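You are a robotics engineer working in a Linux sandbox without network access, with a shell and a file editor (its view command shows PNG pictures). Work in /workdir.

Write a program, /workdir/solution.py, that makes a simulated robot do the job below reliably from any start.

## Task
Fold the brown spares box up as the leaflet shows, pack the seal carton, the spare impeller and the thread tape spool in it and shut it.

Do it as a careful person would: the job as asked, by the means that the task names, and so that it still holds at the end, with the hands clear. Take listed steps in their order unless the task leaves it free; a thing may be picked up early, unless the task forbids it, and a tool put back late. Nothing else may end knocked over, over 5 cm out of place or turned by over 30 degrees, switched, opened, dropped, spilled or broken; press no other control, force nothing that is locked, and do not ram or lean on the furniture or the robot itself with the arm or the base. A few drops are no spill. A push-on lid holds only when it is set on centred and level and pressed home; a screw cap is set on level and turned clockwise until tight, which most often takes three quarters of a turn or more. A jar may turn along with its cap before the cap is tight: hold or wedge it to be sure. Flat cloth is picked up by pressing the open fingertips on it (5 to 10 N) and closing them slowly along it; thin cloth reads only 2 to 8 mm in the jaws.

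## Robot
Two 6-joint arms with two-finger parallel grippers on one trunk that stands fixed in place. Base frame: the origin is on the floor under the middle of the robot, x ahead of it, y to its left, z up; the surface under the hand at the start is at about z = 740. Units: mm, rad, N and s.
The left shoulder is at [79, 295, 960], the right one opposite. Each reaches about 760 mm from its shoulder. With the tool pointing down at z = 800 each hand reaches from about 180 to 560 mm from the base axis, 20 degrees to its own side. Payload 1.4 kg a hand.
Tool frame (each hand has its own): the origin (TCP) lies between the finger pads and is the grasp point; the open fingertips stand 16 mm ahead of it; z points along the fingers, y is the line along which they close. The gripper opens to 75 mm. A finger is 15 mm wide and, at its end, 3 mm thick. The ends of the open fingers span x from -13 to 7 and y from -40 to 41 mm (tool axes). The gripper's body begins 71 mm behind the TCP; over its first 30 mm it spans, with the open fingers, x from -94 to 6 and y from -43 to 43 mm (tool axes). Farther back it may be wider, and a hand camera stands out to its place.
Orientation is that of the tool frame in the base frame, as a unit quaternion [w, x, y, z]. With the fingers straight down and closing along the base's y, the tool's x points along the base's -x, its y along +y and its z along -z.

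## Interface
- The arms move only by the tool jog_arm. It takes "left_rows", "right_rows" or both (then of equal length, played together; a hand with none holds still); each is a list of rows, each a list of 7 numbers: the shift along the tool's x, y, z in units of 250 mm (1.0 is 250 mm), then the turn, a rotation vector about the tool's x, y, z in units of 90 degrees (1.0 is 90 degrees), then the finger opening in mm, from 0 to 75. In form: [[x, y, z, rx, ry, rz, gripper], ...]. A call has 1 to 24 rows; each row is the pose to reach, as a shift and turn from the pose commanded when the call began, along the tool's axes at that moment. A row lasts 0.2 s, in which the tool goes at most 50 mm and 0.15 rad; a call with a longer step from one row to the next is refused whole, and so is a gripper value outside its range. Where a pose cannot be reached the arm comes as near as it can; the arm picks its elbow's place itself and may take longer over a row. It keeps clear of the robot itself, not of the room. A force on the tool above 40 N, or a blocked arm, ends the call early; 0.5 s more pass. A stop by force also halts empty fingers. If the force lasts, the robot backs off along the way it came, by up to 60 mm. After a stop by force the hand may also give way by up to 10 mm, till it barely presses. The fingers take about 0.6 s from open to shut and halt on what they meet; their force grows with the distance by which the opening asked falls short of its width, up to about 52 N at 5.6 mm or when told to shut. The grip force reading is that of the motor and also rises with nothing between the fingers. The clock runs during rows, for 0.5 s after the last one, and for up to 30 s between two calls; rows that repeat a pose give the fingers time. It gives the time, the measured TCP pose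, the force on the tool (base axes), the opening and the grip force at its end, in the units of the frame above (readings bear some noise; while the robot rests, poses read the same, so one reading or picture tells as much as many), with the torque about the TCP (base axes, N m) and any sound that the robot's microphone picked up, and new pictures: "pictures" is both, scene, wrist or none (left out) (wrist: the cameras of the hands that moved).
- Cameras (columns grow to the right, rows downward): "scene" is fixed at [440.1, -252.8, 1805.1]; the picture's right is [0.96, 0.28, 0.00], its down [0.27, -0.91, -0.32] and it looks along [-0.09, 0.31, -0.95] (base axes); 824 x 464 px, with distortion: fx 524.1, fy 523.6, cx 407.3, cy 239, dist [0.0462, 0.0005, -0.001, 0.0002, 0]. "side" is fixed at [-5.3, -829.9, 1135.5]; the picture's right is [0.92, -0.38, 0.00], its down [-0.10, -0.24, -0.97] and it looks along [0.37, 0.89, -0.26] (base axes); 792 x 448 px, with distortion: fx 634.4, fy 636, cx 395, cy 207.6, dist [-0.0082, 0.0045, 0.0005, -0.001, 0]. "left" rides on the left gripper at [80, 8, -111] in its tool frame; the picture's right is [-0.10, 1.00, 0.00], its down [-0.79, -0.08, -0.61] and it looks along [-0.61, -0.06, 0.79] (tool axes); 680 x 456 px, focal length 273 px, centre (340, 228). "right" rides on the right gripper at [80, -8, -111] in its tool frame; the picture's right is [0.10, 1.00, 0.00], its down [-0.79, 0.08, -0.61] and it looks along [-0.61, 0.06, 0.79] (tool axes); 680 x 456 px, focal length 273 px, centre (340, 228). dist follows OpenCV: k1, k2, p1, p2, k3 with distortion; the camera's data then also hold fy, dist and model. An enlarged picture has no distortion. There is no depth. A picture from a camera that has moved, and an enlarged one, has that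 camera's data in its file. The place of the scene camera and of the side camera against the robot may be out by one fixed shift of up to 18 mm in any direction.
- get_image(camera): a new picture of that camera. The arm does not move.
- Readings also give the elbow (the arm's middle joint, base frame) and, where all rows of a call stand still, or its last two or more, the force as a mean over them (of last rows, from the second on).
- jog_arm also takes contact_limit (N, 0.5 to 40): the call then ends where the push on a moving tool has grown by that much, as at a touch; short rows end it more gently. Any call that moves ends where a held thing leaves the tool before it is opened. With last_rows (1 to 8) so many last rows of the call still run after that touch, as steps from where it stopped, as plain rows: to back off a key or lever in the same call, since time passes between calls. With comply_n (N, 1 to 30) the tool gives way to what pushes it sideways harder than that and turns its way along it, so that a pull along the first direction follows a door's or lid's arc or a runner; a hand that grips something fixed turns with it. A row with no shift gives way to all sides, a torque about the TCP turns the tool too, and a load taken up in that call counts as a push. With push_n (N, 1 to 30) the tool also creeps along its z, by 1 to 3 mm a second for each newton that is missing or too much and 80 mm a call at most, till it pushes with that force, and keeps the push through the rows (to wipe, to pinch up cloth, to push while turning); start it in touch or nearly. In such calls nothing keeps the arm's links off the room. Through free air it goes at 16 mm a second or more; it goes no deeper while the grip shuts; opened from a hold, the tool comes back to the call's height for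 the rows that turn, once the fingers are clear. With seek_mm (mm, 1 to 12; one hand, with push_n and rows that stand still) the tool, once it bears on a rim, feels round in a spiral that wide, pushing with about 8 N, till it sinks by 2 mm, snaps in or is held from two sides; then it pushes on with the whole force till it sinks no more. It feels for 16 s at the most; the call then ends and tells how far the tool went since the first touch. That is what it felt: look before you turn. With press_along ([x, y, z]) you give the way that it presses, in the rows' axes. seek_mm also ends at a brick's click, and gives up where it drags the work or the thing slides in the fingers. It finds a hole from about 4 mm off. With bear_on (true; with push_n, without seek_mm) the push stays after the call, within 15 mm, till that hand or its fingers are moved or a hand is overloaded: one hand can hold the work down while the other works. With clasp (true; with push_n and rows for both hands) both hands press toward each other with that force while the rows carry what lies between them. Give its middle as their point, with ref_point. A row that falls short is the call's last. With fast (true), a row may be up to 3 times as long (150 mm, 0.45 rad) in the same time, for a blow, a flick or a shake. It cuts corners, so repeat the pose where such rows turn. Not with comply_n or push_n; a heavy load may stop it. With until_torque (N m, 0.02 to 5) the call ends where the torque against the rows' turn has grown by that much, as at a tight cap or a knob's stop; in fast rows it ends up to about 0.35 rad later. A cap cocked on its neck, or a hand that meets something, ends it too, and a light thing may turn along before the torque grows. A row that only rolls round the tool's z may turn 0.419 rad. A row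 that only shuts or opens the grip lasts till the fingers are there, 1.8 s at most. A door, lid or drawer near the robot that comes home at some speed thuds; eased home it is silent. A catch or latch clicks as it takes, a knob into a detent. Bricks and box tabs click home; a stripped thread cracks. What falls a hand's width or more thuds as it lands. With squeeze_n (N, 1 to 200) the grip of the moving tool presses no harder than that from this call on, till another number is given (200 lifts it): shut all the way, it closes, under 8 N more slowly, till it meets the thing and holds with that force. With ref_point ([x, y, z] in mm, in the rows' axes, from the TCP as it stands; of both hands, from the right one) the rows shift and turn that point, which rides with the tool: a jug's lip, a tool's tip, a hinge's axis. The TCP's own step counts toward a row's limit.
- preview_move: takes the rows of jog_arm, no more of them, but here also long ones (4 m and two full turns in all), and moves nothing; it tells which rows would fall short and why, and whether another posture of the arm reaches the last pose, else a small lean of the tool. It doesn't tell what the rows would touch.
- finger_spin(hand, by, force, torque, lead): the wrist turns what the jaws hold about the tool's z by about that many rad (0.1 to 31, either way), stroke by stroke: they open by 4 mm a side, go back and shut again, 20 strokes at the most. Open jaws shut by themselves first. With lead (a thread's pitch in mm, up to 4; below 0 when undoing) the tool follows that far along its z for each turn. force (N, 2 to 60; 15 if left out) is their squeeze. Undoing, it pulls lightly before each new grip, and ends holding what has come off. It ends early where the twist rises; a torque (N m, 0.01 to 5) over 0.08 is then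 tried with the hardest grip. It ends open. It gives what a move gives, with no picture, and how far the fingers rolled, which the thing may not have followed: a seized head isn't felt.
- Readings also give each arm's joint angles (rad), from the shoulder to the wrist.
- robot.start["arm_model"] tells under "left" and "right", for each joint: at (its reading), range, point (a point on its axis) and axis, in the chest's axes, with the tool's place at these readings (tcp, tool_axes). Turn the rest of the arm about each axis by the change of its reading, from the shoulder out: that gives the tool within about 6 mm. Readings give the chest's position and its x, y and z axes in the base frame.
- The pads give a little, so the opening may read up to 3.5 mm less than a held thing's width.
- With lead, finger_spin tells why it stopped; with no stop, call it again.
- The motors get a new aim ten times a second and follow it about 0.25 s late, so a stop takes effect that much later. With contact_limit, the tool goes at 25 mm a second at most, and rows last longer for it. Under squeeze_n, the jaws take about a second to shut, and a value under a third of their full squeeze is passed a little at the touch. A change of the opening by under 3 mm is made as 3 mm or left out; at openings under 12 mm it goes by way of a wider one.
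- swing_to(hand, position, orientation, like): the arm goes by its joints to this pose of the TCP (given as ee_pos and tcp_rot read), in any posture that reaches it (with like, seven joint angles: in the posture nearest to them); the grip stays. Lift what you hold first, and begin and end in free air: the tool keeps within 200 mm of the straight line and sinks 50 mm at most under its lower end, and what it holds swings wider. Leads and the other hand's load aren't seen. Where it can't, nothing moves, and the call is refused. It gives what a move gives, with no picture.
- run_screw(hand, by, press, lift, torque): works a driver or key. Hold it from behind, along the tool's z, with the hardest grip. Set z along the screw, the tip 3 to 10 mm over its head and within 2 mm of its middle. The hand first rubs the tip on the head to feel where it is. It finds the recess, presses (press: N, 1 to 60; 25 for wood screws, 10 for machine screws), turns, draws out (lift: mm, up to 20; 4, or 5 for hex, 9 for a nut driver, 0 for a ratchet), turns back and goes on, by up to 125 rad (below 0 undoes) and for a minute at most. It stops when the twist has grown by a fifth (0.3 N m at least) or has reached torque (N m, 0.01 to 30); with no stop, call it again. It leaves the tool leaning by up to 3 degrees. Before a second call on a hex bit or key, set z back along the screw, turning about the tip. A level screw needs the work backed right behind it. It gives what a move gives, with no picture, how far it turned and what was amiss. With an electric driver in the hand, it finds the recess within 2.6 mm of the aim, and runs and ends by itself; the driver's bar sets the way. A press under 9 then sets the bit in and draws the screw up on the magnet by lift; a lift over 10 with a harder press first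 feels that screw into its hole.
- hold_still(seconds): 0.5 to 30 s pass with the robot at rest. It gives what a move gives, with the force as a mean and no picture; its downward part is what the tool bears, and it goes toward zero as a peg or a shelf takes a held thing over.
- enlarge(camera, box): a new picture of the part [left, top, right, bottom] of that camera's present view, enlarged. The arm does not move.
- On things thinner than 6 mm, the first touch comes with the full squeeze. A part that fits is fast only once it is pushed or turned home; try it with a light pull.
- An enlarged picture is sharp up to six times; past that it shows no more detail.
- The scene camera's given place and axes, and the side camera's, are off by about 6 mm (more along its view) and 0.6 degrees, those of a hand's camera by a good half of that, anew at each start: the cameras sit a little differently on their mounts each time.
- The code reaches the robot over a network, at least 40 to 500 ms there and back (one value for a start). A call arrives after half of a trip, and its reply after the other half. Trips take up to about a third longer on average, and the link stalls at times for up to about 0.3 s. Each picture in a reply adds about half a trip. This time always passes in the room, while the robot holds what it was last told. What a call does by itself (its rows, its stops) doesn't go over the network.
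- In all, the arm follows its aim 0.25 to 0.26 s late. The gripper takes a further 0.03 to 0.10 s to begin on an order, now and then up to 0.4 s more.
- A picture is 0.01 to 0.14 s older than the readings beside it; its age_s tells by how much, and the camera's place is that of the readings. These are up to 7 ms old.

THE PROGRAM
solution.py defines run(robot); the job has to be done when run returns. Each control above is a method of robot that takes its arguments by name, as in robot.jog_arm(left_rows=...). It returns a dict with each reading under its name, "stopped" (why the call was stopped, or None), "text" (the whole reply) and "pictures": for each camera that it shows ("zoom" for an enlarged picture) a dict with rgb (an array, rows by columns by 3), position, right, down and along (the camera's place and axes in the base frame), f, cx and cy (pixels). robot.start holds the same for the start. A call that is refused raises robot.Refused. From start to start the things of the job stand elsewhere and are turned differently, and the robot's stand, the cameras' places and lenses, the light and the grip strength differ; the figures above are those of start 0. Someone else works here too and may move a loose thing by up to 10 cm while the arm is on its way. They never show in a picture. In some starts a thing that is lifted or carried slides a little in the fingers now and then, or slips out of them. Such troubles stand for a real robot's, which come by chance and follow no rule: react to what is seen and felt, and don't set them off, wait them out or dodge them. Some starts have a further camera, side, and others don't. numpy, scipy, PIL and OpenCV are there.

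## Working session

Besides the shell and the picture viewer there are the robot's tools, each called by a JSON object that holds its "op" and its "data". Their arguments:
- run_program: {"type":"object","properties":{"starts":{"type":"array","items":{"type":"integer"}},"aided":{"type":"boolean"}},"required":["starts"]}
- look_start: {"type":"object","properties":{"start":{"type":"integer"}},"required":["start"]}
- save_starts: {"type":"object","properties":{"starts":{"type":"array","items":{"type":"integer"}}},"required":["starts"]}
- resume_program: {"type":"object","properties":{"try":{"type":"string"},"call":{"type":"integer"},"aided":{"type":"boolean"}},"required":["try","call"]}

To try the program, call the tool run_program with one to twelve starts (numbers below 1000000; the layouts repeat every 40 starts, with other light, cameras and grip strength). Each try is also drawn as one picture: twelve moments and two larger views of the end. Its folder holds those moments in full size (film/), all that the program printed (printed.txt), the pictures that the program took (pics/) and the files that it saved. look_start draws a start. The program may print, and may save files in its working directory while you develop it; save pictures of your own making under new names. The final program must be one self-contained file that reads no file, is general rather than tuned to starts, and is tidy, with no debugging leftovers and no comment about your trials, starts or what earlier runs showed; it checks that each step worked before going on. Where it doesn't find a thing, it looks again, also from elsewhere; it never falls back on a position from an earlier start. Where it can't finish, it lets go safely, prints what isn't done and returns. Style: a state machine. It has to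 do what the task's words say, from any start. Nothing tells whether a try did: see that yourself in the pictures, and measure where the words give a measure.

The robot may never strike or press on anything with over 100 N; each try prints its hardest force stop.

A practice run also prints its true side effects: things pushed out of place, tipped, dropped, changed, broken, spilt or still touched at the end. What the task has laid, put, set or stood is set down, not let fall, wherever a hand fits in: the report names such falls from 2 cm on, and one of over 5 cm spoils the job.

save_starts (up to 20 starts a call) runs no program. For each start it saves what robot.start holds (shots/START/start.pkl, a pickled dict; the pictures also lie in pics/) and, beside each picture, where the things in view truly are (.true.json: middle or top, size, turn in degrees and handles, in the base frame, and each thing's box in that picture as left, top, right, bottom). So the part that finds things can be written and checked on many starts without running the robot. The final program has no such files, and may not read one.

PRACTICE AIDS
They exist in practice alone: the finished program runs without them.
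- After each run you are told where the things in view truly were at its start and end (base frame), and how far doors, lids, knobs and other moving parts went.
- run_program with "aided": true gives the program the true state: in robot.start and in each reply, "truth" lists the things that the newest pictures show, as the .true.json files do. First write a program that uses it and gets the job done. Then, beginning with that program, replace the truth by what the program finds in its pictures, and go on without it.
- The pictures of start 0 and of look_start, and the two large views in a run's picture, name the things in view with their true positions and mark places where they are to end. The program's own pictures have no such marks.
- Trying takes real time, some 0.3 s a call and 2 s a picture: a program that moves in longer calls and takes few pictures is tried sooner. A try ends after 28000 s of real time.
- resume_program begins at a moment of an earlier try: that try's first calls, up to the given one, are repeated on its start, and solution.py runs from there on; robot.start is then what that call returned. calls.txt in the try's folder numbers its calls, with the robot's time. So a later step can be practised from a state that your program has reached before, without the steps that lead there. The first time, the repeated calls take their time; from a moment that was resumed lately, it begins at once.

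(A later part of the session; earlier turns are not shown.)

{"op": "run_program", "data": {"starts": [312,313,314,315,316,317,318,319,329,330,331,332], "aided": false}}

```text
start 312: the program ran to its end; ended at 1537 s after 601 calls; force stops 0; side effects: none; picture: runs/122_start312/film.png
truly, at the start (base frame, mm): brown spares box middle [368.0, 140.0, 741.0], turned -153.0 degrees; seal carton middle [254.0, -113.0, 752.0], turned 16.0 degrees; brown spares box inside top [369.0, 138.0, 743.0], turned -153.0 degrees; spare impeller middle [467.0, -233.0, 751.0], turned -27.0 degrees; thread tape spool middle [358.0, -181.0, 749.0], turned 152.0 degrees; brown spares box right side middle [267.0, 88.0, 741.0], turned to -0.0 degrees (shut 90.0, open 0.0); brown spares box right front ear middle [225.0, 171.0, 741.0], turned to -0.0 degrees (shut 90.0, open 0.0); brown spares box front wall middle [326.0, 224.0, 741.0], turned to -0.0 degrees (shut 90.0, open 0.0); brown spares box right back ear middle [309.0, 5.0, 741.0], turned to 0.0 degrees (shut 90.0, open 0.0); brown spares box back wall middle [411.0, 56.0, 741.0], turned to -0.0 degrees (shut 90.0, open 0.0); brown spares box wall top middle [312.0, 251.0, 741.0], turned to -0.0 degrees (shut 90.0, open 0.0); brown spares box inner wall middle [298.0, 278.0, 741.0], turned to -0.0 degrees (shut 90.0, open 0.0); brown spares box left side middle [470.0, 191.0, 741.0], turned to -0.0 degrees (shut 90.0, open 0.0); brown spares box left front ear middle [428.0, 274.0, 741.0], turned to -0.0 degrees (shut 90.0, open 0.0); brown spares box right lid wing middle [361.0, -73.0, 741.0], turned to 0.0 degrees (shut 90.0, open 0.0); brown spares box lid middle [451.0, -24.0, 741.0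], turned to -0.0 degrees (shut 90.0, open 0.0)
truly, at the end (base frame, mm): brown spares box middle [443.0, -249.0, 741.0], turned 152.0 degrees; seal carton middle [500.0, -269.0, 755.0], turned 62.0 degrees; brown spares box inside top [442.0, -250.0, 743.0], turned 152.0 degrees; spare impeller middle [433.0, -278.0, 754.0], turned 110.0 degrees; thread tape spool middle [411.0, -219.0, 752.0], turned 29.0 degrees; brown spares box right back ear middle [362.0, -278.0, 769.0], turned to 89.5 degrees (shut 90.0, open 0.0); brown spares box back wall middle [411.0, -309.0, 769.0], turned to 87.9 degrees (shut 90.0, open 0.0); brown spares box left back ear middle [463.0, -332.0, 769.0], turned to 89.5 degrees (shut 90.0, open 0.0); brown spares box lid middle [439.0, -255.0, 793.0], turned to 94.9 degrees (shut 90.0, open 0.0); brown spares box right lid wing middle [368.0, -215.0, 773.0], turned to 88.7 degrees (shut 90.0, open 0.0); brown spares box right side middle [366.0, -208.0, 769.0], turned to 89.8 degrees (shut 90.0, open 0.0); brown spares box left lid wing middle [513.0, -292.0, 773.0], turned to 88.4 degrees (shut 90.0, open 0.0); brown spares box left side middle [519.0, -290.0, 769.0], turned to 89.8 degrees (shut 90.0, open 0.0); brown spares box wall top middle [473.0, -193.0, 797.0], turned to 80.8 degrees (shut 90.0, open 0.0); brown spares box lid flap middle [469.0, -200.0, 767.0], turned to 84.9 degrees (shut 90.0, open 0.0); brown spares box right front ear middle [422.0, -166.0, 769.0], turned to 89.6 degrees (shut 90.0, open 0.0)
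truly, parts that move: brown spares box right side turns from 90 (shut) to 0 (open) degrees: -0 at the start, -0 to 147 on the way, 89.8 at the end; brown spares box right front ear turns from 90 (shut) to 0 (open) degrees: -0 at the start, -25.1 to 147.1 on the way, 89.6 at the end; brown spares box front wall turns from 90 (shut) to 0 (open) degrees: -0 at the start, -1 to 90.5 on the way, 89.6 at the end; brown spares box right back ear turns from 90 (shut) to 0 (open) degrees: 0 at the start, -25.4 to 147.9 on the way, 89.5 at the end; brown spares box back wall turns from 90 (shut) to 0 (open) degrees: -0 at the start, -1.8 to 90.4 on the way, 87.9 at the end; brown spares box wall top turns from 90 (shut) to 0 (open) degrees: -0 at the start, -2.4 to 99.6 on the way, 80.8 at the end; brown spares box inner wall turns from 90 (shut) to 0 (open) degrees: -0 at the start, -0.1 to 109.5 on the way, 98.3 at the end; brown spares box left side turns from 90 (shut) to 0 (open) degrees: -0 at the start, -0 to 148.7 on the way, 89.8 at the end
The box is folded, packed and shut.

start 313: the program ran to its end; ended at 1613 s after 650 calls; force stops 0; side effects: none; picture: runs/122_start313/film.png
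truly, at the start (base frame, mm): brown spares box middle [479.0, 44.0, 741.0], turned 12.0 degrees; seal carton middle [344.0, -324.0, 752.0], turned -89.0 degrees; brown spares box inside top [478.0, 45.0, 743.0], turned 12.0 degrees; spare impeller middle [305.0, -170.0, 751.0], turned -68.0 degrees; thread tape spool middle [520.0, -201.0, 749.0], turned 76.0 degrees; brown spares box left back ear middle [348.0, 110.0, 741.0], turned to 0.0 degrees (shut 90.0, open 0.0); brown spares box left side middle [367.0, 19.0, 741.0], turned to -0.0 degrees (shut 90.0, open 0.0); brown spares box left lid wing middle [339.0, 204.0, 741.0], turned to 0.0 degrees (shut 90.0, open 0.0); brown spares box left front ear middle [387.0, -71.0, 741.0], turned to -0.0 degrees (shut 90.0, open 0.0); brown spares box back wall middle [459.0, 136.0, 741.0], turned to -0.0 degrees (shut 90.0, open 0.0); brown spares box lid middle [440.0, 223.0, 741.0], turned to -0.0 degrees (shut 90.0, open 0.0); brown spares box inner wall middle [512.0, -108.0, 741.0], turned to -0.0 degrees (shut 90.0, open 0.0); brown spares box front wall middle [499.0, -48.0, 741.0], turned to -0.0 degrees (shut 90.0, open 0.0); brown spares box wall top middle [505.0, -79.0, 741.0], turned to -0.0 degrees (shut 90.0, open 0.0); brown spares box lid flap middle [422.0, 305.0, 741.0], turned to -0.0 degrees (shut 90.0, open 0.0); brown spares box right back ear middle [570.0, 158.0, 741.0], turned to 0.0 degrees (shut 90.0, open 0.0)
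truly, at the end (base frame, mm): brown spares box middle [389.0, -4.0, 741.0], turned -17.0 degrees; seal carton middle [335.0, -1.0, 755.0], turned -108.0 degrees; brown spares box inside top [389.0, -3.0, 743.0], turned -17.0 degrees; spare impeller middle [397.0, 22.0, 754.0], turned 141.0 degrees; thread tape spool middle [432.0, -31.0, 752.0], turned 150.0 degrees; brown spares box left back ear middle [353.0, 73.0, 769.0], turned to 89.5 degrees (shut 90.0, open 0.0)
truly, parts that move: brown spares box left back ear turns from 90 (shut) to 0 (open) degrees: 0 at the start, -22.4 to 147.8 on the way, 89.5 at the end; brown spares box left side turns from 90 (shut) to 0 (open) degrees: -0 at the start, -0 to 145.9 on the way, 89.7 at the end; brown spares box left lid wing turns from 90 (shut) to 0 (open) degrees: 0 at the start, 0 to 148.1 on the way, 88.2 at the end; brown spares box left front ear turns from 90 (shut) to 0 (open) degrees: -0 at the start, -22.1 to 147.7 on the way, 89.6 at the end; brown spares box back wall turns from 90 (shut) to 0 (open) degrees: -0 at the start, -1.4 to 90.4 on the way, 87.8 at the end; brown spares box lid turns from 90 (shut) to 0 (open) degrees: -0 at the start, -2.7 to 94.2 on the way, 94.2 at the end; brown spares box inner wall turns from 90 (shut) to 0 (open) degrees: -0 at the start, -0 to 108.5 on the way, 99.5 at the end; brown spares box front wall turns from 90 (shut) to 0 (open) degrees: -0 at the start, -1.1 to 90.5 on the way, 89.6 at the end
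While packing the parts: the seal carton has been moved.
The box is folded, packed and shut.

start 314: the program ran to its end; ended at 1474 s after 625 calls; force stops 0; side effects: none; picture: runs/122_start314/film.png
truly, at the start (base frame, mm): brown spares box middle [499.0, 177.0, 741.0], turned -167.0 degrees; seal carton middle [339.0, -192.0, 752.0], turned -75.0 degrees; brown spares box inside top [500.0, 175.0, 743.0], turned -167.0 degrees; spare impeller middle [602.0, -216.0, 751.0], turned -63.0 degrees; thread tape spool middle [447.0, -262.0, 749.0], turned -169.0 degrees; brown spares box right side middle [388.0, 151.0, 741.0], turned to -0.0 degrees (shut 90.0, open 0.0); brown spares box right back ear middle [408.0, 61.0, 741.0], turned to 0.0 degrees (shut 90.0, open 0.0); brown spares box right front ear middle [368.0, 242.0, 741.0], turned to -0.0 degrees (shut 90.0, open 0.0); brown spares box right lid wing middle [440.0, -28.0, 741.0], turned to 0.0 degrees (shut 90.0, open 0.0); brown spares box back wall middle [520.0, 85.0, 741.0], turned to -0.0 degrees (shut 90.0, open 0.0); brown spares box front wall middle [478.0, 269.0, 741.0], turned to -0.0 degrees (shut 90.0, open 0.0); brown spares box lid middle [540.0, -2.0, 741.0], turned to -0.0 degrees (shut 90.0, open 0.0); brown spares box wall top middle [472.0, 299.0, 741.0], turned to -0.0 degrees (shut 90.0, open 0.0); brown spares box inner wall middle [465.0, 328.0, 741.0], turned to -0.0 degrees (shut 90.0, open 0.0); brown spares box lid flap middle [558.0, -84.0, 741.0], turned to -0.0 degrees (shut 90.0, open 0.0); brown spares box left side middle [611.0, 202.0, 741.0], turned to -0.0 degrees (shut 90.0, open 0.0)
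truly, at the end (base frame, mm): brown spares box middle [401.0, -12.0, 741.0], turned -20.0 degrees; seal carton middle [349.0, -5.0, 755.0], turned -112.0 degrees; brown spares box inside top [401.0, -10.0, 743.0], turned -20.0 degrees; spare impeller middle [403.0, 6.0, 754.0], turned -87.0 degrees; thread tape spool middle [436.0, -36.0, 752.0], turned -112.0 degrees; brown spares box left back ear middle [368.0, 67.0, 769.0], turned to 89.5 degrees (shut 90.0, open 0.0)
truly, parts that move: brown spares box right side turns from 90 (shut) to 0 (open) degrees: -0 at the start, -0 to 146 on the way, 89.7 at the end; brown spares box right back ear turns from 90 (shut) to 0 (open) degrees: 0 at the start, -22.5 to 147 on the way, 90 at the end; brown spares box right front ear turns from 90 (shut) to 0 (open) degrees: -0 at the start, -22.3 to 147.7 on the way, 89.6 at the end; brown spares box right lid wing turns from 90 (shut) to 0 (open) degrees: 0 at the start, 0 to 149.9 on the way, 88.2 at the end; brown spares box back wall turns from 90 (shut) to 0 (open) degrees: -0 at the start, -0.9 to 90.4 on the way, 87.8 at the end; brown spares box front wall turns from 90 (shut) to 0 (open) degrees: -0 at the start, -0.6 to 90.5 on the way, 89.6 at the end; brown spares box lid turns from 90 (shut) to 0 (open) degrees: -0 at the start, -3.1 to 94.4 on the way, 94.4 at the end; brown spares box wall top turns from 90 (shut) to 0 (open) degrees: -0 at the start, -1.4 to 97.8 on the way, 79.3 at the end
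While packing the parts: the spare impeller has been moved.
The box is folded, packed and shut.

start 315: the program ran to its end; ended at 2127 s after 788 calls; force stops 0; side effects: none; picture: runs/122_start315/film.png
truly, at the start (base frame, mm): brown spares box middle [484.0, 274.0, 741.0], turned 49.0 degrees; seal carton middle [416.0, -35.0, 752.0], turned -28.0 degrees; brown spares box inside top [483.0, 275.0, 743.0], turned 49.0 degrees; spare impeller middle [607.0, -60.0, 751.0], turned -7.0 degrees; thread tape spool middle [617.0, 40.0, 749.0], turned 120.0 degrees; brown spares box left back ear middle [339.0, 250.0, 741.0], turned to 0.0 degrees (shut 90.0, open 0.0); brown spares box left side middle [409.0, 188.0, 741.0], turned to -0.0 degrees (shut 90.0, open 0.0); brown spares box left lid wing middle [277.0, 320.0, 741.0], turned to 0.0 degrees (shut 90.0, open 0.0); brown spares box back wall middle [413.0, 336.0, 741.0], turned to -0.0 degrees (shut 90.0, open 0.0); brown spares box left front ear middle [478.0, 127.0, 741.0], turned to -0.0 degrees (shut 90.0, open 0.0); brown spares box lid middle [346.0, 395.0, 741.0], turned to -0.0 degrees (shut 90.0, open 0.0); brown spares box front wall middle [555.0, 212.0, 741.0], turned to -0.0 degrees (shut 90.0, open 0.0); brown spares box wall top middle [578.0, 192.0, 741.0], turned to -0.0 degrees (shut 90.0, open 0.0); brown spares box right back ear middle [490.0, 421.0, 741.0], turned to 0.0 degrees (shut 90.0, open 0.0); brown spares box lid flap middle [283.0, 451.0, 741.0], turned to -0.0 degrees (shut 90.0, open 0.0); brown spares box right side middle [559.0, 360.0, 741.0], turned to -0.0 degrees (shut 90.0, open 0.0)
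truly, at the end (base frame, mm): brown spares box middle [389.0, 27.0, 741.0], turned -13.0 degrees; seal carton middle [333.0, 28.0, 755.0], turned 77.0 degrees; brown spares box inside top [389.0, 29.0, 743.0], turned -13.0 degrees; spare impeller middle [390.0, 57.0, 754.0], turned -23.0 degrees; thread tape spool middle [427.0, 13.0, 752.0], turned -172.0 degrees; brown spares box left back ear middle [348.0, 102.0, 769.0], turned to 89.5 degrees (shut 90.0, open 0.0); brown spares box back wall middle [405.0, 93.0, 769.0], turned to 88.9 degrees (shut 90.0, open 0.0)
truly, parts that move: brown spares box left back ear turns from 90 (shut) to 0 (open) degrees: 0 at the start, -23.3 to 148 on the way, 89.5 at the end; brown spares box left side turns from 90 (shut) to 0 (open) degrees: -0 at the start, -0 to 146.3 on the way, 89.7 at the end; brown spares box left lid wing turns from 90 (shut) to 0 (open) degrees: 0 at the start, 0 to 150.1 on the way, 89.1 at the end; brown spares box back wall turns from 90 (shut) to 0 (open) degrees: -0 at the start, -2 to 90.4 on the way, 88.9 at the end; brown spares box left front ear turns from 90 (shut) to 0 (open) degrees: -0 at the start, -23 to 147.7 on the way, 89.6 at the end; brown spares box lid turns from 90 (shut) to 0 (open) degrees: -0 at the start, -2.7 to 94.2 on the way, 94.2 at the end; brown spares box front wall turns from 90 (shut) to 0 (open) degrees: -0 at the start, -2.2 to 90.4 on the way, 89.6 at the end; brown spares box wall top turns from 90 (shut) to 0 (open) degrees: -0 at the start, -1.3 to 97.1 on the way, 79 at the end
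While packing the parts: the thread tape spool has been moved.
While packing the parts: something keeps the hand from coming down into the box.
While shutting the lid: a wing does not go in.
The box is folded, packed and shut.

start 316: the program ran to its end; ended at 1536 s after 646 calls; force stops 0; side effects: none; picture: runs/122_start316/film.png
truly, at the start (base frame, mm): brown spares box middle [487.0, 154.0, 741.0], turned 36.0 degrees; seal carton middle [619.0, -72.0, 752.0], turned 78.0 degrees; brown spares box inside top [486.0, 156.0, 743.0], turned 36.0 degrees; spare impeller middle [430.0, -107.0, 751.0], turned -66.0 degrees; thread tape spool middle [615.0, -207.0, 749.0], turned 60.0 degrees; brown spares box left back ear middle [340.0, 161.0, 741.0], turned to 0.0 degrees (shut 90.0, open 0.0); brown spares box left side middle [395.0, 87.0, 741.0], turned to 0.0 degrees (shut 90.0, open 0.0); brown spares box left lid wing middle [294.0, 244.0, 741.0], turned to 0.0 degrees (shut 90.0, open 0.0); brown spares box back wall middle [431.0, 230.0, 741.0], turned to -0.0 degrees (shut 90.0, open 0.0); brown spares box left front ear middle [450.0, 12.0, 741.0], turned to -0.0 degrees (shut 90.0, open 0.0); brown spares box lid middle [379.0, 302.0, 741.0], turned to -0.0 degrees (shut 90.0, open 0.0); brown spares box front wall middle [543.0, 78.0, 741.0], turned to -0.0 degrees (shut 90.0, open 0.0); brown spares box wall top middle [561.0, 53.0, 741.0], turned to -0.0 degrees (shut 90.0, open 0.0); brown spares box lid flap middle [329.0, 370.0, 741.0], turned to 0.0 degrees (shut 90.0, open 0.0); brown spares box right back ear middle [524.0, 296.0, 741.0], turned to 0.0 degrees (shut 90.0, open 0.0); brown spares box inner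 wall middle [579.0, 29.0, 741.0], turned to -0.0 degrees (shut 90.0, open 0.0)
truly, at the end (base frame, mm): brown spares box middle [480.0, 242.0, 741.0], turned 16.0 degrees; seal carton middle [434.0, 218.0, 755.0], turned -71.0 degrees; brown spares box inside top [479.0, 244.0, 743.0], turned 16.0 degrees; spare impeller middle [470.0, 258.0, 754.0], turned -153.0 degrees; thread tape spool middle [524.0, 244.0, 752.0], turned 73.0 degrees; brown spares box left back ear middle [407.0, 287.0, 769.0], turned to 89.5 degrees (shut 90.0, open 0.0); brown spares box back wall middle [461.0, 307.0, 769.0], turned to 87.8 degrees (shut 90.0, open 0.0); brown spares box left lid wing middle [399.0, 223.0, 774.0], turned to 88.4 degrees (shut 90.0, open 0.0); brown spares box left side middle [397.0, 217.0, 769.0], turned to 89.7 degrees (shut 90.0, open 0.0); brown spares box lid middle [478.0, 249.0, 794.0], turned to 94.4 degrees (shut 90.0, open 0.0); brown spares box right back ear middle [517.0, 319.0, 769.0], turned to 89.5 degrees (shut 90.0, open 0.0); brown spares box left front ear middle [443.0, 165.0, 769.0], turned to 89.6 degrees (shut 90.0, open 0.0); brown spares box wall top middle [498.0, 181.0, 797.0], turned to 81.3 degrees (shut 90.0, open 0.0); brown spares box right lid wing middle [558.0, 270.0, 774.0], turned to 88.2 degrees (shut 90.0, open 0.0); brown spares box lid flap middle [495.0, 189.0, 769.0], turned to 85.4 degrees (shut 90.0, open 0.0); brown spares box inner wall middle [497.0, 185.0, 770.0], turned to 97.9 degrees (shut 90.0, open 0.0)
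truly, parts that move: brown spares box left back ear turns from 90 (shut) to 0 (open) degrees: 0 at the start, -22.5 to 148 on the way, 89.5 at the end; brown spares box left side turns from 90 (shut) to 0 (open) degrees: 0 at the start, 0 to 146 on the way, 89.7 at the end; brown spares box left lid wing turns from 90 (shut) to 0 (open) degrees: 0 at the start, 0 to 150.2 on the way, 88.4 at the end; brown spares box back wall turns from 90 (shut) to 0 (open) degrees: -0 at the start, -1.9 to 90.4 on the way, 87.8 at the end; brown spares box left front ear turns from 90 (shut) to 0 (open) degrees: -0 at the start, -22.2 to 148 on the way, 89.6 at the end; brown spares box lid turns from 90 (shut) to 0 (open) degrees: -0 at the start, -3.5 to 94.4 on the way, 94.4 at the end; brown spares box front wall turns from 90 (shut) to 0 (open) degrees: -0 at the start, -1.6 to 90.4 on the way, 89.6 at the end; brown spares box wall top turns from 90 (shut) to 0 (open) degrees: -0 at the start, -1.3 to 97.6 on the way, 81.3 at the end
The box is folded, packed and shut.

start 317: the program ran to its end; ended at 1657 s after 632 calls; force stops 0; side effects: none; picture: runs/122_start317/film.png
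truly, at the start (base frame, mm): brown spares box middle [450.0, 50.0, 741.0], turned 27.0 degrees; seal carton middle [604.0, -244.0, 752.0], turned 80.0 degrees; brown spares box inside top [449.0, 51.0, 743.0], turned 27.0 degrees; spare impeller middle [487.0, -196.0, 751.0], turned -57.0 degrees; thread tape spool middle [328.0, -241.0, 749.0], turned -134.0 degrees; brown spares box left back ear middle [306.0, 80.0, 741.0], turned to 0.0 degrees (shut 90.0, open 0.0); brown spares box left side middle [348.0, -2.0, 741.0], turned to -0.0 degrees (shut 90.0, open 0.0); brown spares box left lid wing middle [274.0, 168.0, 741.0], turned to 0.0 degrees (shut 90.0, open 0.0); brown spares box left front ear middle [391.0, -85.0, 741.0], turned to -0.0 degrees (shut 90.0, open 0.0); brown spares box back wall middle [407.0, 134.0, 741.0], turned to -0.0 degrees (shut 90.0, open 0.0); brown spares box lid middle [366.0, 213.0, 741.0], turned to -0.0 degrees (shut 90.0, open 0.0); brown spares box front wall middle [493.0, -34.0, 741.0], turned to -0.0 degrees (shut 90.0, open 0.0); brown spares box wall top middle [507.0, -61.0, 741.0], turned to -0.0 degrees (shut 90.0, open 0.0); brown spares box lid flap middle [327.0, 288.0, 741.0], turned to -0.0 degrees (shut 90.0, open 0.0); brown spares box inner wall middle [521.0, -88.0, 741.0], turned to -0.0 degrees (shut 90.0, open 0.0); brown spares box right back ear middle [509.0, 184.0, 741.0], turned to 0.0 degrees (shut 90.0, open 0.0)
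truly, at the end (base frame, mm): brown spares box middle [390.0, -18.0, 741.0], turned -18.0 degrees; seal carton middle [341.0, -13.0, 755.0], turned 70.0 degrees; brown spares box inside top [391.0, -17.0, 743.0], turned -18.0 degrees; spare impeller middle [397.0, 9.0, 754.0], turned -75.0 degrees; thread tape spool middle [429.0, -45.0, 752.0], turned -63.0 degrees
truly, parts that move: brown spares box left back ear turns from 90 (shut) to 0 (open) degrees: 0 at the start, -22 to 147.9 on the way, 89.5 at the end; brown spares box left side turns from 90 (shut) to 0 (open) degrees: -0 at the start, -0 to 145.8 on the way, 89.7 at the end; brown spares box left lid wing turns from 90 (shut) to 0 (open) degrees: 0 at the start, 0 to 148.7 on the way, 88.3 at the end; brown spares box left front ear turns from 90 (shut) to 0 (open) degrees: -0 at the start, -21.7 to 149.1 on the way, 89.6 at the end; brown spares box back wall turns from 90 (shut) to 0 (open) degrees: -0 at the start, -2 to 90.4 on the way, 87.8 at the end; brown spares box lid turns from 90 (shut) to 0 (open) degrees: -0 at the start, -2.8 to 94.5 on the way, 94.5 at the end; brown spares box front wall turns from 90 (shut) to 0 (open) degrees: -0 at the start, -2.1 to 90.5 on the way, 89.5 at the end; brown spares box wall top turns from 90 (shut) to 0 (open) degrees: -0 at the start, -1.3 to 98 on the way, 81.8 at the end
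While packing the parts: the seal carton has slipped out of the fingers.
The box is folded, packed and shut.

start 318: the program ran to its end; ended at 1791 s after 727 calls; force stops 0; side effects: none; picture: runs/122_start318/film.png
truly, at the start (base frame, mm): brown spares box middle [458.0, 189.0, 741.0], turned 173.0 degrees; seal carton middle [455.0, -198.0, 752.0], turned -165.0 degrees; brown spares box inside top [458.0, 187.0, 743.0], turned 173.0 degrees; spare impeller middle [343.0, -190.0, 751.0], turned -73.0 degrees; thread tape spool middle [672.0, -174.0, 749.0], turned 162.0 degrees; brown spares box right back ear middle [333.0, 112.0, 741.0], turned to 0.0 degrees (shut 90.0, open 0.0); brown spares box right lid wing middle [333.0, 17.0, 741.0], turned to 0.0 degrees (shut 90.0, open 0.0); brown spares box right side middle [345.0, 203.0, 741.0], turned to -0.0 degrees (shut 90.0, open 0.0); brown spares box lid middle [435.0, 7.0, 741.0], turned to -0.0 degrees (shut 90.0, open 0.0); brown spares box back wall middle [446.0, 95.0, 741.0], turned to -0.0 degrees (shut 90.0, open 0.0); brown spares box lid flap middle [424.0, -76.0, 741.0], turned to -0.0 degrees (shut 90.0, open 0.0); brown spares box right front ear middle [357.0, 295.0, 741.0], turned to -0.0 degrees (shut 90.0, open 0.0); brown spares box left lid wing middle [536.0, -9.0, 741.0], turned to 0.0 degrees (shut 90.0, open 0.0); brown spares box front wall middle [470.0, 283.0, 741.0], turned to -0.0 degrees (shut 90.0, open 0.0); brown spares box left back ear middle [560.0, 83.0, 741.0], turned to 0.0 degrees (shut 90.0, open 0.0); brown spares box wall top middle [474.0, 313.0, 741.0], turned to -0.0 degrees (shut 90.0, open 0.0)
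truly, at the end (base frame, mm): brown spares box middle [411.0, -192.0, 741.0], turned 161.0 degrees; seal carton middle [465.0, -200.0, 755.0], turned -109.0 degrees; brown spares box inside top [410.0, -194.0, 743.0], turned 161.0 degrees; spare impeller middle [403.0, -222.0, 754.0], turned 70.0 degrees; thread tape spool middle [376.0, -163.0, 752.0], turned 86.0 degrees; brown spares box right back ear middle [336.0, -234.0, 769.0], turned to 89.5 degrees (shut 90.0, open 0.0); brown spares box back wall middle [389.0, -256.0, 769.0], turned to 88.8 degrees (shut 90.0, open 0.0); brown spares box left back ear middle [444.0, -271.0, 769.0], turned to 89.5 degrees (shut 90.0, open 0.0); brown spares box lid middle [409.0, -198.0, 793.0], turned to 94.2 degrees (shut 90.0, open 0.0); brown spares box right lid wing middle [331.0, -170.0, 773.0], turned to 88.1 degrees (shut 90.0, open 0.0); brown spares box right side middle [329.0, -165.0, 769.0], turned to 89.7 degrees (shut 90.0, open 0.0); brown spares box left lid wing middle [488.0, -223.0, 773.0], turned to 88.1 degrees (shut 90.0, open 0.0); brown spares box left side middle [493.0, -220.0, 769.0], turned to 89.7 degrees (shut 90.0, open 0.0); brown spares box wall top middle [431.0, -132.0, 797.0], turned to 80.7 degrees (shut 90.0, open 0.0); brown spares box lid flap middle [428.0, -140.0, 767.0], turned to 85.7 degrees (shut 90.0, open 0.0); brown spares box right front ear middle [377.0, -114.0, 769.0], turned to 89.6 degrees (shut 90.0, open 0.0)
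truly, parts that move: brown spares box right back ear turns from 90 (shut) to 0 (open) degrees: 0 at the start, -24.3 to 147.5 on the way, 89.5 at the end; brown spares box right lid wing turns from 90 (shut) to 0 (open) degrees: 0 at the start, 0 to 148 on the way, 88.1 at the end; brown spares box right side turns from 90 (shut) to 0 (open) degrees: -0 at the start, -0 to 146.6 on the way, 89.7 at the end; brown spares box lid turns from 90 (shut) to 0 (open) degrees: -0 at the start, -2.9 to 94.2 on the way, 94.2 at the end; brown spares box back wall turns from 90 (shut) to 0 (open) degrees: -0 at the start, -1.4 to 90.4 on the way, 88.8 at the end; brown spares box lid flap turns from 90 (shut) to 0 (open) degrees: -0 at the start, -0 to 120.9 on the way, 85.7 at the end; brown spares box right front ear turns from 90 (shut) to 0 (open) degrees: -0 at the start, -24 to 147.7 on the way, 89.6 at the end; brown spares box left lid wing turns from 90 (shut) to 0 (open) degrees: 0 at the start, 0 to 147.2 on the way, 88.1 at the end
While folding the wings and the flap: panel LW is not between the fingers.
While packing the parts: the thread tape spool is not between the fingers.
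The box is folded, packed and shut.

start 319: the program ran to its end; ended at 1846 s after 647 calls; force stops 0; side effects: none; picture: runs/122_start319/film.png
truly, at the start (base frame, mm): brown spares box middle [456.0, 173.0, 741.0], turned 8.0 degrees; seal carton middle [354.0, -123.0, 752.0], turned 108.0 degrees; brown spares box inside top [456.0, 175.0, 743.0], turned 8.0 degrees; spare impeller middle [515.0, -71.0, 751.0], turned 11.0 degrees; thread tape spool middle [687.0, -180.0, 749.0], turned 145.0 degrees; brown spares box left side middle [343.0, 157.0, 741.0], turned to -0.0 degrees (shut 90.0, open 0.0); brown spares box left back ear middle [330.0, 248.0, 741.0], turned to 0.0 degrees (shut 90.0, open 0.0); brown spares box left front ear middle [356.0, 65.0, 741.0], turned to -0.0 degrees (shut 90.0, open 0.0); brown spares box left lid wing middle [328.0, 343.0, 741.0], turned to 0.0 degrees (shut 90.0, open 0.0); brown spares box back wall middle [442.0, 267.0, 741.0], turned to -0.0 degrees (shut 90.0, open 0.0); brown spares box front wall middle [469.0, 80.0, 741.0], turned to -0.0 degrees (shut 90.0, open 0.0); brown spares box wall top middle [474.0, 49.0, 741.0], turned to -0.0 degrees (shut 90.0, open 0.0); brown spares box lid middle [429.0, 355.0, 741.0], turned to -0.0 degrees (shut 90.0, open 0.0); brown spares box inner wall middle [478.0, 19.0, 741.0], turned to -0.0 degrees (shut 90.0, open 0.0); brown spares box right side middle [569.0, 190.0, 741.0], turned to -0.0 degrees (shut 90.0, open 0.0); brown spares box right back ear middle [555.0, 281.0, 741.0], turned to 0.0 degrees (shut 90.0, open 0.0)
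truly, at the end (base frame, mm): brown spares box middle [439.0, 40.0, 741.0], turned -160.0 degrees; seal carton middle [482.0, 70.0, 755.0], turned 111.0 degrees; brown spares box inside top [440.0, 38.0, 743.0], turned -160.0 degrees; spare impeller middle [455.0, 17.0, 754.0], turned -161.0 degrees; thread tape spool middle [395.0, 35.0, 752.0], turned -101.0 degrees; brown spares box wall top middle [417.0, 99.0, 797.0], turned to 81.4 degrees (shut 90.0, open 0.0); brown spares box front wall middle [416.0, 103.0, 769.0], turned to 89.5 degrees (shut 90.0, open 0.0); brown spares box right front ear middle [363.0, 79.0, 769.0], turned to 89.6 degrees (shut 90.0, open 0.0); brown spares box inner wall middle [418.0, 96.0, 770.0], turned to 97.8 degrees (shut 90.0, open 0.0); brown spares box lid flap middle [420.0, 92.0, 769.0], turned to 85.6 degrees (shut 90.0, open 0.0); brown spares box left front ear middle [471.0, 119.0, 769.0], turned to 89.6 degrees (shut 90.0, open 0.0)
truly, parts that move: brown spares box left side turns from 90 (shut) to 0 (open) degrees: -0 at the start, -0 to 145.5 on the way, 88.8 at the end; brown spares box left back ear turns from 90 (shut) to 0 (open) degrees: 0 at the start, -21.3 to 147.5 on the way, 90 at the end; brown spares box left front ear turns from 90 (shut) to 0 (open) degrees: -0 at the start, -21 to 148.3 on the way, 89.6 at the end; brown spares box left lid wing turns from 90 (shut) to 0 (open) degrees: 0 at the start, 0 to 149.1 on the way, 87.5 at the end; brown spares box back wall turns from 90 (shut) to 0 (open) degrees: -0 at the start, -1.2 to 90.5 on the way, 87.8 at the end; brown spares box front wall turns from 90 (shut) to 0 (open) degrees: -0 at the start, -2.6 to 90.5 on the way, 89.5 at the end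; brown spares box wall top turns from 90 (shut) to 0 (open) degrees: -0 at the start, -3.2 to 97.6 on the way, 81.4 at the end; brown spares box lid turns from 90 (shut) to 0 (open) degrees: -0 at the start, -3.9 to 94.2 on the way, 94.2 at the end
While packing the parts: the thread tape spool is not where it was.
The box is folded, packed and shut.

start 329: the program ran to its end; ended at 1648 s after 630 calls; force stops 0; side effects: none; picture: runs/122_start329/film.png
truly, at the start (base frame, mm): brown spares box middle [478.0, -11.0, 741.0], turned -10.0 degrees; seal carton middle [544.0, -282.0, 752.0], turned 18.0 degrees; brown spares box inside top [478.0, -9.0, 743.0], turned -10.0 degrees; spare impeller middle [428.0, -281.0, 751.0], turned -50.0 degrees; thread tape spool middle [641.0, -167.0, 749.0], turned -95.0 degrees; brown spares box left side middle [366.0, 10.0, 741.0], turned to -0.0 degrees (shut 90.0, open 0.0); brown spares box left back ear middle [382.0, 101.0, 741.0], turned to 0.0 degrees (shut 90.0, open 0.0); brown spares box left front ear middle [349.0, -81.0, 741.0], turned to -0.0 degrees (shut 90.0, open 0.0); brown spares box inner wall middle [450.0, -164.0, 741.0], turned to -0.0 degrees (shut 90.0, open 0.0); brown spares box left lid wing middle [410.0, 191.0, 741.0], turned to 0.0 degrees (shut 90.0, open 0.0); brown spares box wall top middle [456.0, -134.0, 741.0], turned to -0.0 degrees (shut 90.0, open 0.0); brown spares box front wall middle [461.0, -103.0, 741.0], turned to -0.0 degrees (shut 90.0, open 0.0); brown spares box back wall middle [495.0, 82.0, 741.0], turned to -0.0 degrees (shut 90.0, open 0.0); brown spares box lid middle [511.0, 170.0, 741.0], turned to -0.0 degrees (shut 90.0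, open 0.0); brown spares box right front ear middle [574.0, -122.0, 741.0], turned to -0.0 degrees (shut 90.0, open 0.0); brown spares box lid flap middle [526.0, 253.0, 741.0], turned to -0.0 degrees (shut 90.0, open 0.0)
truly, at the end (base frame, mm): brown spares box middle [409.0, 17.0, 741.0], turned -165.0 degrees; seal carton middle [455.0, 42.0, 755.0], turned 105.0 degrees; brown spares box inside top [410.0, 15.0, 743.0], turned -165.0 degrees; spare impeller middle [423.0, -9.0, 754.0], turned 148.0 degrees; thread tape spool middle [365.0, 20.0, 752.0], turned 174.0 degrees; brown spares box wall top middle [393.0, 78.0, 797.0], turned to 80.0 degrees (shut 90.0, open 0.0); brown spares box front wall middle [392.0, 82.0, 769.0], turned to 89.6 degrees (shut 90.0, open 0.0); brown spares box right front ear middle [337.0, 63.0, 769.0], turned to 89.6 degrees (shut 90.0, open 0.0); brown spares box inner wall middle [394.0, 75.0, 771.0], turned to 99.1 degrees (shut 90.0, open 0.0)
truly, parts that move: brown spares box left side turns from 90 (shut) to 0 (open) degrees: -0 at the start, -0 to 146.7 on the way, 89.4 at the end; brown spares box left back ear turns from 90 (shut) to 0 (open) degrees: 0 at the start, -24.5 to 147.7 on the way, 86.9 at the end; brown spares box left front ear turns from 90 (shut) to 0 (open) degrees: -0 at the start, -24.2 to 147.3 on the way, 89.6 at the end; brown spares box inner wall turns from 90 (shut) to 0 (open) degrees: -0 at the start, -0.1 to 109 on the way, 99.1 at the end; brown spares box left lid wing turns from 90 (shut) to 0 (open) degrees: 0 at the start, 0 to 149.7 on the way, 88.6 at the end; brown spares box wall top turns from 90 (shut) to 0 (open) degrees: -0 at the start, -1.3 to 98.3 on the way, 80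 at the end; brown spares box front wall turns from 90 (shut) to 0 (open) degrees: -0 at the start, -0.9 to 90.4 on the way, 89.6 at the end; brown spares box back wall turns from 90 (shut) to 0 (open) degrees: -0 at the start, -4.4 to 90.4 on the way, 87.8 at the end
The box is folded, packed and shut.

start 330: the program ran to its end; ended at 1535 s after 542 calls; force stops 0; side effects: none; picture: runs/122_start330/film.png
truly, at the start (base frame, mm): brown spares box middle [392.0, -16.0, 741.0], turned 45.0 degrees; seal carton middle [253.0, -260.0, 752.0], turned 23.0 degrees; brown spares box inside top [391.0, -15.0, 743.0], turned 45.0 degrees; spare impeller middle [469.0, -253.0, 751.0], turned -74.0 degrees; thread tape spool middle [620.0, -203.0, 749.0], turned -129.0 degrees; brown spares box back wall middle [326.0, 50.0, 741.0], turned to -0.0 degrees (shut 90.0, open 0.0); brown spares box lid middle [263.0, 113.0, 741.0], turned to -0.0 degrees (shut 90.0, open 0.0); brown spares box left lid wing middle [188.0, 43.0, 741.0], turned to 0.0 degrees (shut 90.0, open 0.0); brown spares box left back ear middle [246.0, -31.0, 741.0], turned to 0.0 degrees (shut 90.0, open 0.0); brown spares box lid flap middle [203.0, 173.0, 741.0], turned to 0.0 degrees (shut 90.0, open 0.0); brown spares box right lid wing middle [333.0, 188.0, 741.0], turned to 0.0 degrees (shut 90.0, open 0.0); brown spares box right back ear middle [407.0, 130.0, 741.0], turned to 0.0 degrees (shut 90.0, open 0.0); brown spares box left side middle [311.0, -97.0, 741.0], turned to -0.0 degrees (shut 90.0, open 0.0); brown spares box right side middle [473.0, 64.0, 741.0], turned to -0.0 degrees (shut 90.0, open 0.0); brown spares box left front ear middle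 [377.0, -162.0, 741.0], turned to -0.0 degrees (shut 90.0, open 0.0); brown spares box front wall middle [459.0, -83.0, 741.0], turned to -0.0 degrees (shut 90.0, open 0.0)
truly, at the end (base frame, mm): brown spares box middle [381.0, -5.0, 741.0], turned -15.0 degrees; seal carton middle [326.0, 1.0, 755.0], turned 74.0 degrees; brown spares box inside top [382.0, -3.0, 743.0], turned -15.0 degrees; spare impeller middle [386.0, 29.0, 754.0], turned -89.0 degrees; thread tape spool middle [419.0, -24.0, 752.0], turned -147.0 degrees; brown spares box left back ear middle [343.0, 71.0, 769.0], turned to 89.5 degrees (shut 90.0, open 0.0)
truly, parts that move: brown spares box back wall turns from 90 (shut) to 0 (open) degrees: -0 at the start, -1.1 to 90.4 on the way, 87.8 at the end; brown spares box lid turns from 90 (shut) to 0 (open) degrees: -0 at the start, -3 to 93.9 on the way, 93.9 at the end; brown spares box left lid wing turns from 90 (shut) to 0 (open) degrees: 0 at the start, 0 to 147.6 on the way, 88.1 at the end; brown spares box left back ear turns from 90 (shut) to 0 (open) degrees: 0 at the start, -20.4 to 147.5 on the way, 89.5 at the end; brown spares box lid flap turns from 90 (shut) to 0 (open) degrees: 0 at the start, 0 to 121.8 on the way, 86 at the end; brown spares box right lid wing turns from 90 (shut) to 0 (open) degrees: 0 at the start, 0 to 149.5 on the way, 88.6 at the end; brown spares box right back ear turns from 90 (shut) to 0 (open) degrees: 0 at the start, -25.5 to 147.7 on the way, 89.5 at the end; brown spares box left side turns from 90 (shut) to 0 (open) degrees: -0 at the start, -0 to 145.2 on the way, 89.7 at the end
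The box is folded, packed and shut.

start 331: the program ran to its end; ended at 1650 s after 668 calls; force stops 0; side effects: none; picture: runs/122_start331/film.png
truly, at the start (base frame, mm): brown spares box middle [313.0, 235.0, 741.0], turned 0.0 degrees; seal carton middle [301.0, -77.0, 752.0], turned -96.0 degrees; brown spares box inside top [313.0, 237.0, 743.0], turned 0.0 degrees; spare impeller middle [355.0, -182.0, 751.0], turned 112.0 degrees; thread tape spool middle [480.0, -58.0, 749.0], turned -35.0 degrees; brown spares box front wall middle [312.0, 141.0, 741.0], turned to -0.0 degrees (shut 90.0, open 0.0); brown spares box right side middle [427.0, 234.0, 741.0], turned to -0.0 degrees (shut 90.0, open 0.0); brown spares box back wall middle [314.0, 330.0, 741.0], turned to -0.0 degrees (shut 90.0, open 0.0); brown spares box wall top middle [312.0, 110.0, 741.0], turned to -0.0 degrees (shut 90.0, open 0.0); brown spares box left side middle [199.0, 236.0, 741.0], turned to -0.0 degrees (shut 90.0, open 0.0); brown spares box right front ear middle [426.0, 142.0, 741.0], turned to -0.0 degrees (shut 90.0, open 0.0); brown spares box right back ear middle [428.0, 327.0, 741.0], turned to 0.0 degrees (shut 90.0, open 0.0); brown spares box inner wall middle [311.0, 80.0, 741.0], turned to -0.0 degrees (shut 90.0, open 0.0); brown spares box left front ear middle [198.0, 144.0, 741.0], turned to -0.0 degrees (shut 90.0, open 0.0); brown spares box left back ear middle [200.0, 329.0, 741.0], turned to 0.0 degrees (shut 90.0, open 0.0); brown spares box lid middle [314.0, 419.0, 741.0], turned to -0.0 degrees (shut 90.0, open 0.0)
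truly, at the end (base frame, mm): brown spares box middle [430.0, 261.0, 741.0], turned 31.0 degrees; seal carton middle [390.0, 223.0, 755.0], turned -59.0 degrees; brown spares box inside top [430.0, 263.0, 743.0], turned 31.0 degrees; spare impeller middle [421.0, 272.0, 754.0], turned -5.0 degrees; thread tape spool middle [476.0, 278.0, 752.0], turned -91.0 degrees; brown spares box left back ear middle [349.0, 286.0, 769.0], turned to 89.5 degrees (shut 90.0, open 0.0); brown spares box back wall middle [396.0, 319.0, 769.0], turned to 87.8 degrees (shut 90.0, open 0.0); brown spares box right back ear middle [447.0, 345.0, 769.0], turned to 89.5 degrees (shut 90.0, open 0.0); brown spares box lid middle [427.0, 267.0, 794.0], turned to 94.2 degrees (shut 90.0, open 0.0); brown spares box left lid wing middle [357.0, 223.0, 774.0], turned to 88.6 degrees (shut 90.0, open 0.0); brown spares box left side middle [356.0, 216.0, 769.0], turned to 89.7 degrees (shut 90.0, open 0.0); brown spares box right lid wing middle [499.0, 308.0, 774.0], turned to 88.5 degrees (shut 90.0, open 0.0); brown spares box right side middle [505.0, 306.0, 769.0], turned to 89.7 degrees (shut 90.0, open 0.0); brown spares box wall top middle [463.0, 207.0, 797.0], turned to 80.2 degrees (shut 90.0, open 0.0); brown spares box lid flap middle [459.0, 214.0, 769.0], turned to 85.6 degrees (shut 90.0, open 0.0); brown spares box inner wall middle [461.0, 210.0, 771.0], turned to 98.9 degrees (shut 90.0, open 0.0)
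truly, parts that move: brown spares box front wall turns from 90 (shut) to 0 (open) degrees: -0 at the start, -1.4 to 90.6 on the way, 89.6 at the end; brown spares box right side turns from 90 (shut) to 0 (open) degrees: -0 at the start, -0 to 148.7 on the way, 89.7 at the end; brown spares box back wall turns from 90 (shut) to 0 (open) degrees: -0 at the start, -0.8 to 90.4 on the way, 87.8 at the end; brown spares box wall top turns from 90 (shut) to 0 (open) degrees: -0 at the start, -1.3 to 98 on the way, 80.2 at the end; brown spares box left side turns from 90 (shut) to 0 (open) degrees: -0 at the start, -0 to 145.9 on the way, 89.7 at the end; brown spares box right front ear turns from 90 (shut) to 0 (open) degrees: -0 at the start, -29.1 to 147.1 on the way, 89.6 at the end; brown spares box right back ear turns from 90 (shut) to 0 (open) degrees: 0 at the start, -29.5 to 147.8 on the way, 89.5 at the end; brown spares box inner wall turns from 90 (shut) to 0 (open) degrees: -0 at the start, -0 to 107.5 on the way, 98.9 at the end
The box is folded, packed and shut.

start 332: the program ran to its end; ended at 1687 s after 625 calls; force stops 0; side effects: none; picture: runs/122_start332/film.png
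truly, at the start (base frame, mm): brown spares box middle [494.0, 212.0, 741.0], turned -156.0 degrees; seal carton middle [372.0, -157.0, 752.0], turned -131.0 degrees; brown spares box inside top [495.0, 210.0, 743.0], turned -156.0 degrees; spare impeller middle [493.0, -242.0, 751.0], turned 109.0 degrees; thread tape spool middle [380.0, -46.0, 749.0], turned 3.0 degrees; brown spares box right side middle [389.0, 166.0, 741.0], turned to -0.0 degrees (shut 90.0, open 0.0); brown spares box right front ear middle [352.0, 251.0, 741.0], turned to -0.0 degrees (shut 90.0, open 0.0); brown spares box right back ear middle [427.0, 81.0, 741.0], turned to 0.0 degrees (shut 90.0, open 0.0); brown spares box right lid wing middle [475.0, 0.0, 741.0], turned to 0.0 degrees (shut 90.0, open 0.0); brown spares box front wall middle [456.0, 298.0, 741.0], turned to -0.0 degrees (shut 90.0, open 0.0); brown spares box back wall middle [532.0, 125.0, 741.0], turned to -0.0 degrees (shut 90.0, open 0.0); brown spares box wall top middle [444.0, 326.0, 741.0], turned to -0.0 degrees (shut 90.0, open 0.0); brown spares box inner wall middle [432.0, 354.0, 741.0], turned to -0.0 degrees (shut 90.0, open 0.0); brown spares box lid middle [567.0, 44.0, 741.0], turned to -0.0 degrees (shut 90.0, open 0.0); brown spares box left side middle [599.0, 257.0, 741.0], turned to -0.0 degrees (shut 90.0, open 0.0); brown spares box left front ear middle [561.0, 342.0, 741.0], turned to -0.0 degrees (shut 90.0, open 0.0)
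truly, at the end (base frame, mm): brown spares box middle [370.0, 6.0, 741.0], turned -161.0 degrees; seal carton middle [416.0, 36.0, 755.0], turned 109.0 degrees; brown spares box inside top [371.0, 4.0, 743.0], turned -161.0 degrees; spare impeller middle [385.0, -20.0, 754.0], turned -53.0 degrees; thread tape spool middle [328.0, 3.0, 752.0], turned 161.0 degrees; brown spares box wall top middle [349.0, 66.0, 797.0], turned to 78.3 degrees (shut 90.0, open 0.0)
truly, parts that move: brown spares box right side turns from 90 (shut) to 0 (open) degrees: -0 at the start, -0 to 147.2 on the way, 89.7 at the end; brown spares box right front ear turns from 90 (shut) to 0 (open) degrees: -0 at the start, -25.8 to 147.4 on the way, 89.6 at the end; brown spares box right back ear turns from 90 (shut) to 0 (open) degrees: 0 at the start, -26.1 to 147.4 on the way, 89.5 at the end; brown spares box right lid wing turns from 90 (shut) to 0 (open) degrees: 0 at the start, 0 to 148.5 on the way, 88.4 at the end; brown spares box front wall turns from 90 (shut) to 0 (open) degrees: -0 at the start, -1 to 90.5 on the way, 89.6 at the end; brown spares box back wall turns from 90 (shut) to 0 (open) degrees: -0 at the start, -3.7 to 90.4 on the way, 87.8 at the end; brown spares box wall top turns from 90 (shut) to 0 (open) degrees: -0 at the start, -1.5 to 97.8 on the way, 78.3 at the end; brown spares box inner wall turns from 90 (shut) to 0 (open) degrees: -0 at the start, -0.2 to 109.1 on the way, 100.8 at the end
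The box is folded, packed and shut.
```

```bash
cd /workdir && cat ends.py | head -20 && python ends.py 122 .62
```

```text
import sys,glob,cv2,numpy as np
ims=[]
for d in sorted(glob.glob(f'/workdir/runs/{sys.argv[1]}_start*'),key=lambda d:int(d.split('start')[-1])):
    im=cv2.imread(d+'/film.png'); h,w=im.shape[:2]
    im=im[int(h*float(sys.argv[2])) if len(sys.argv)>2 else 0:]
    im=cv2.resize(im,(780,int(780*im.shape[0]/im.shape[1])),interpolation=cv2.INTER_AREA); cv2.putText(im,d.split('_')[-1],(5,im.shape[0]-8),0,.7,(0,255,255),2); ims.append(im)
H=max(i.shape[0] for i in ims); ims=[np.vstack([i,np.zeros((H-i.shape[0],780,3),'u1')]) for i in ims]
ims+=[0*ims[0]]*(len(ims)%2)
cv2.imwrite('/workdir/m.png',np.vstack([np.hstack(ims[i:i+2]) for i in range(0,len(ims),2)]))
```

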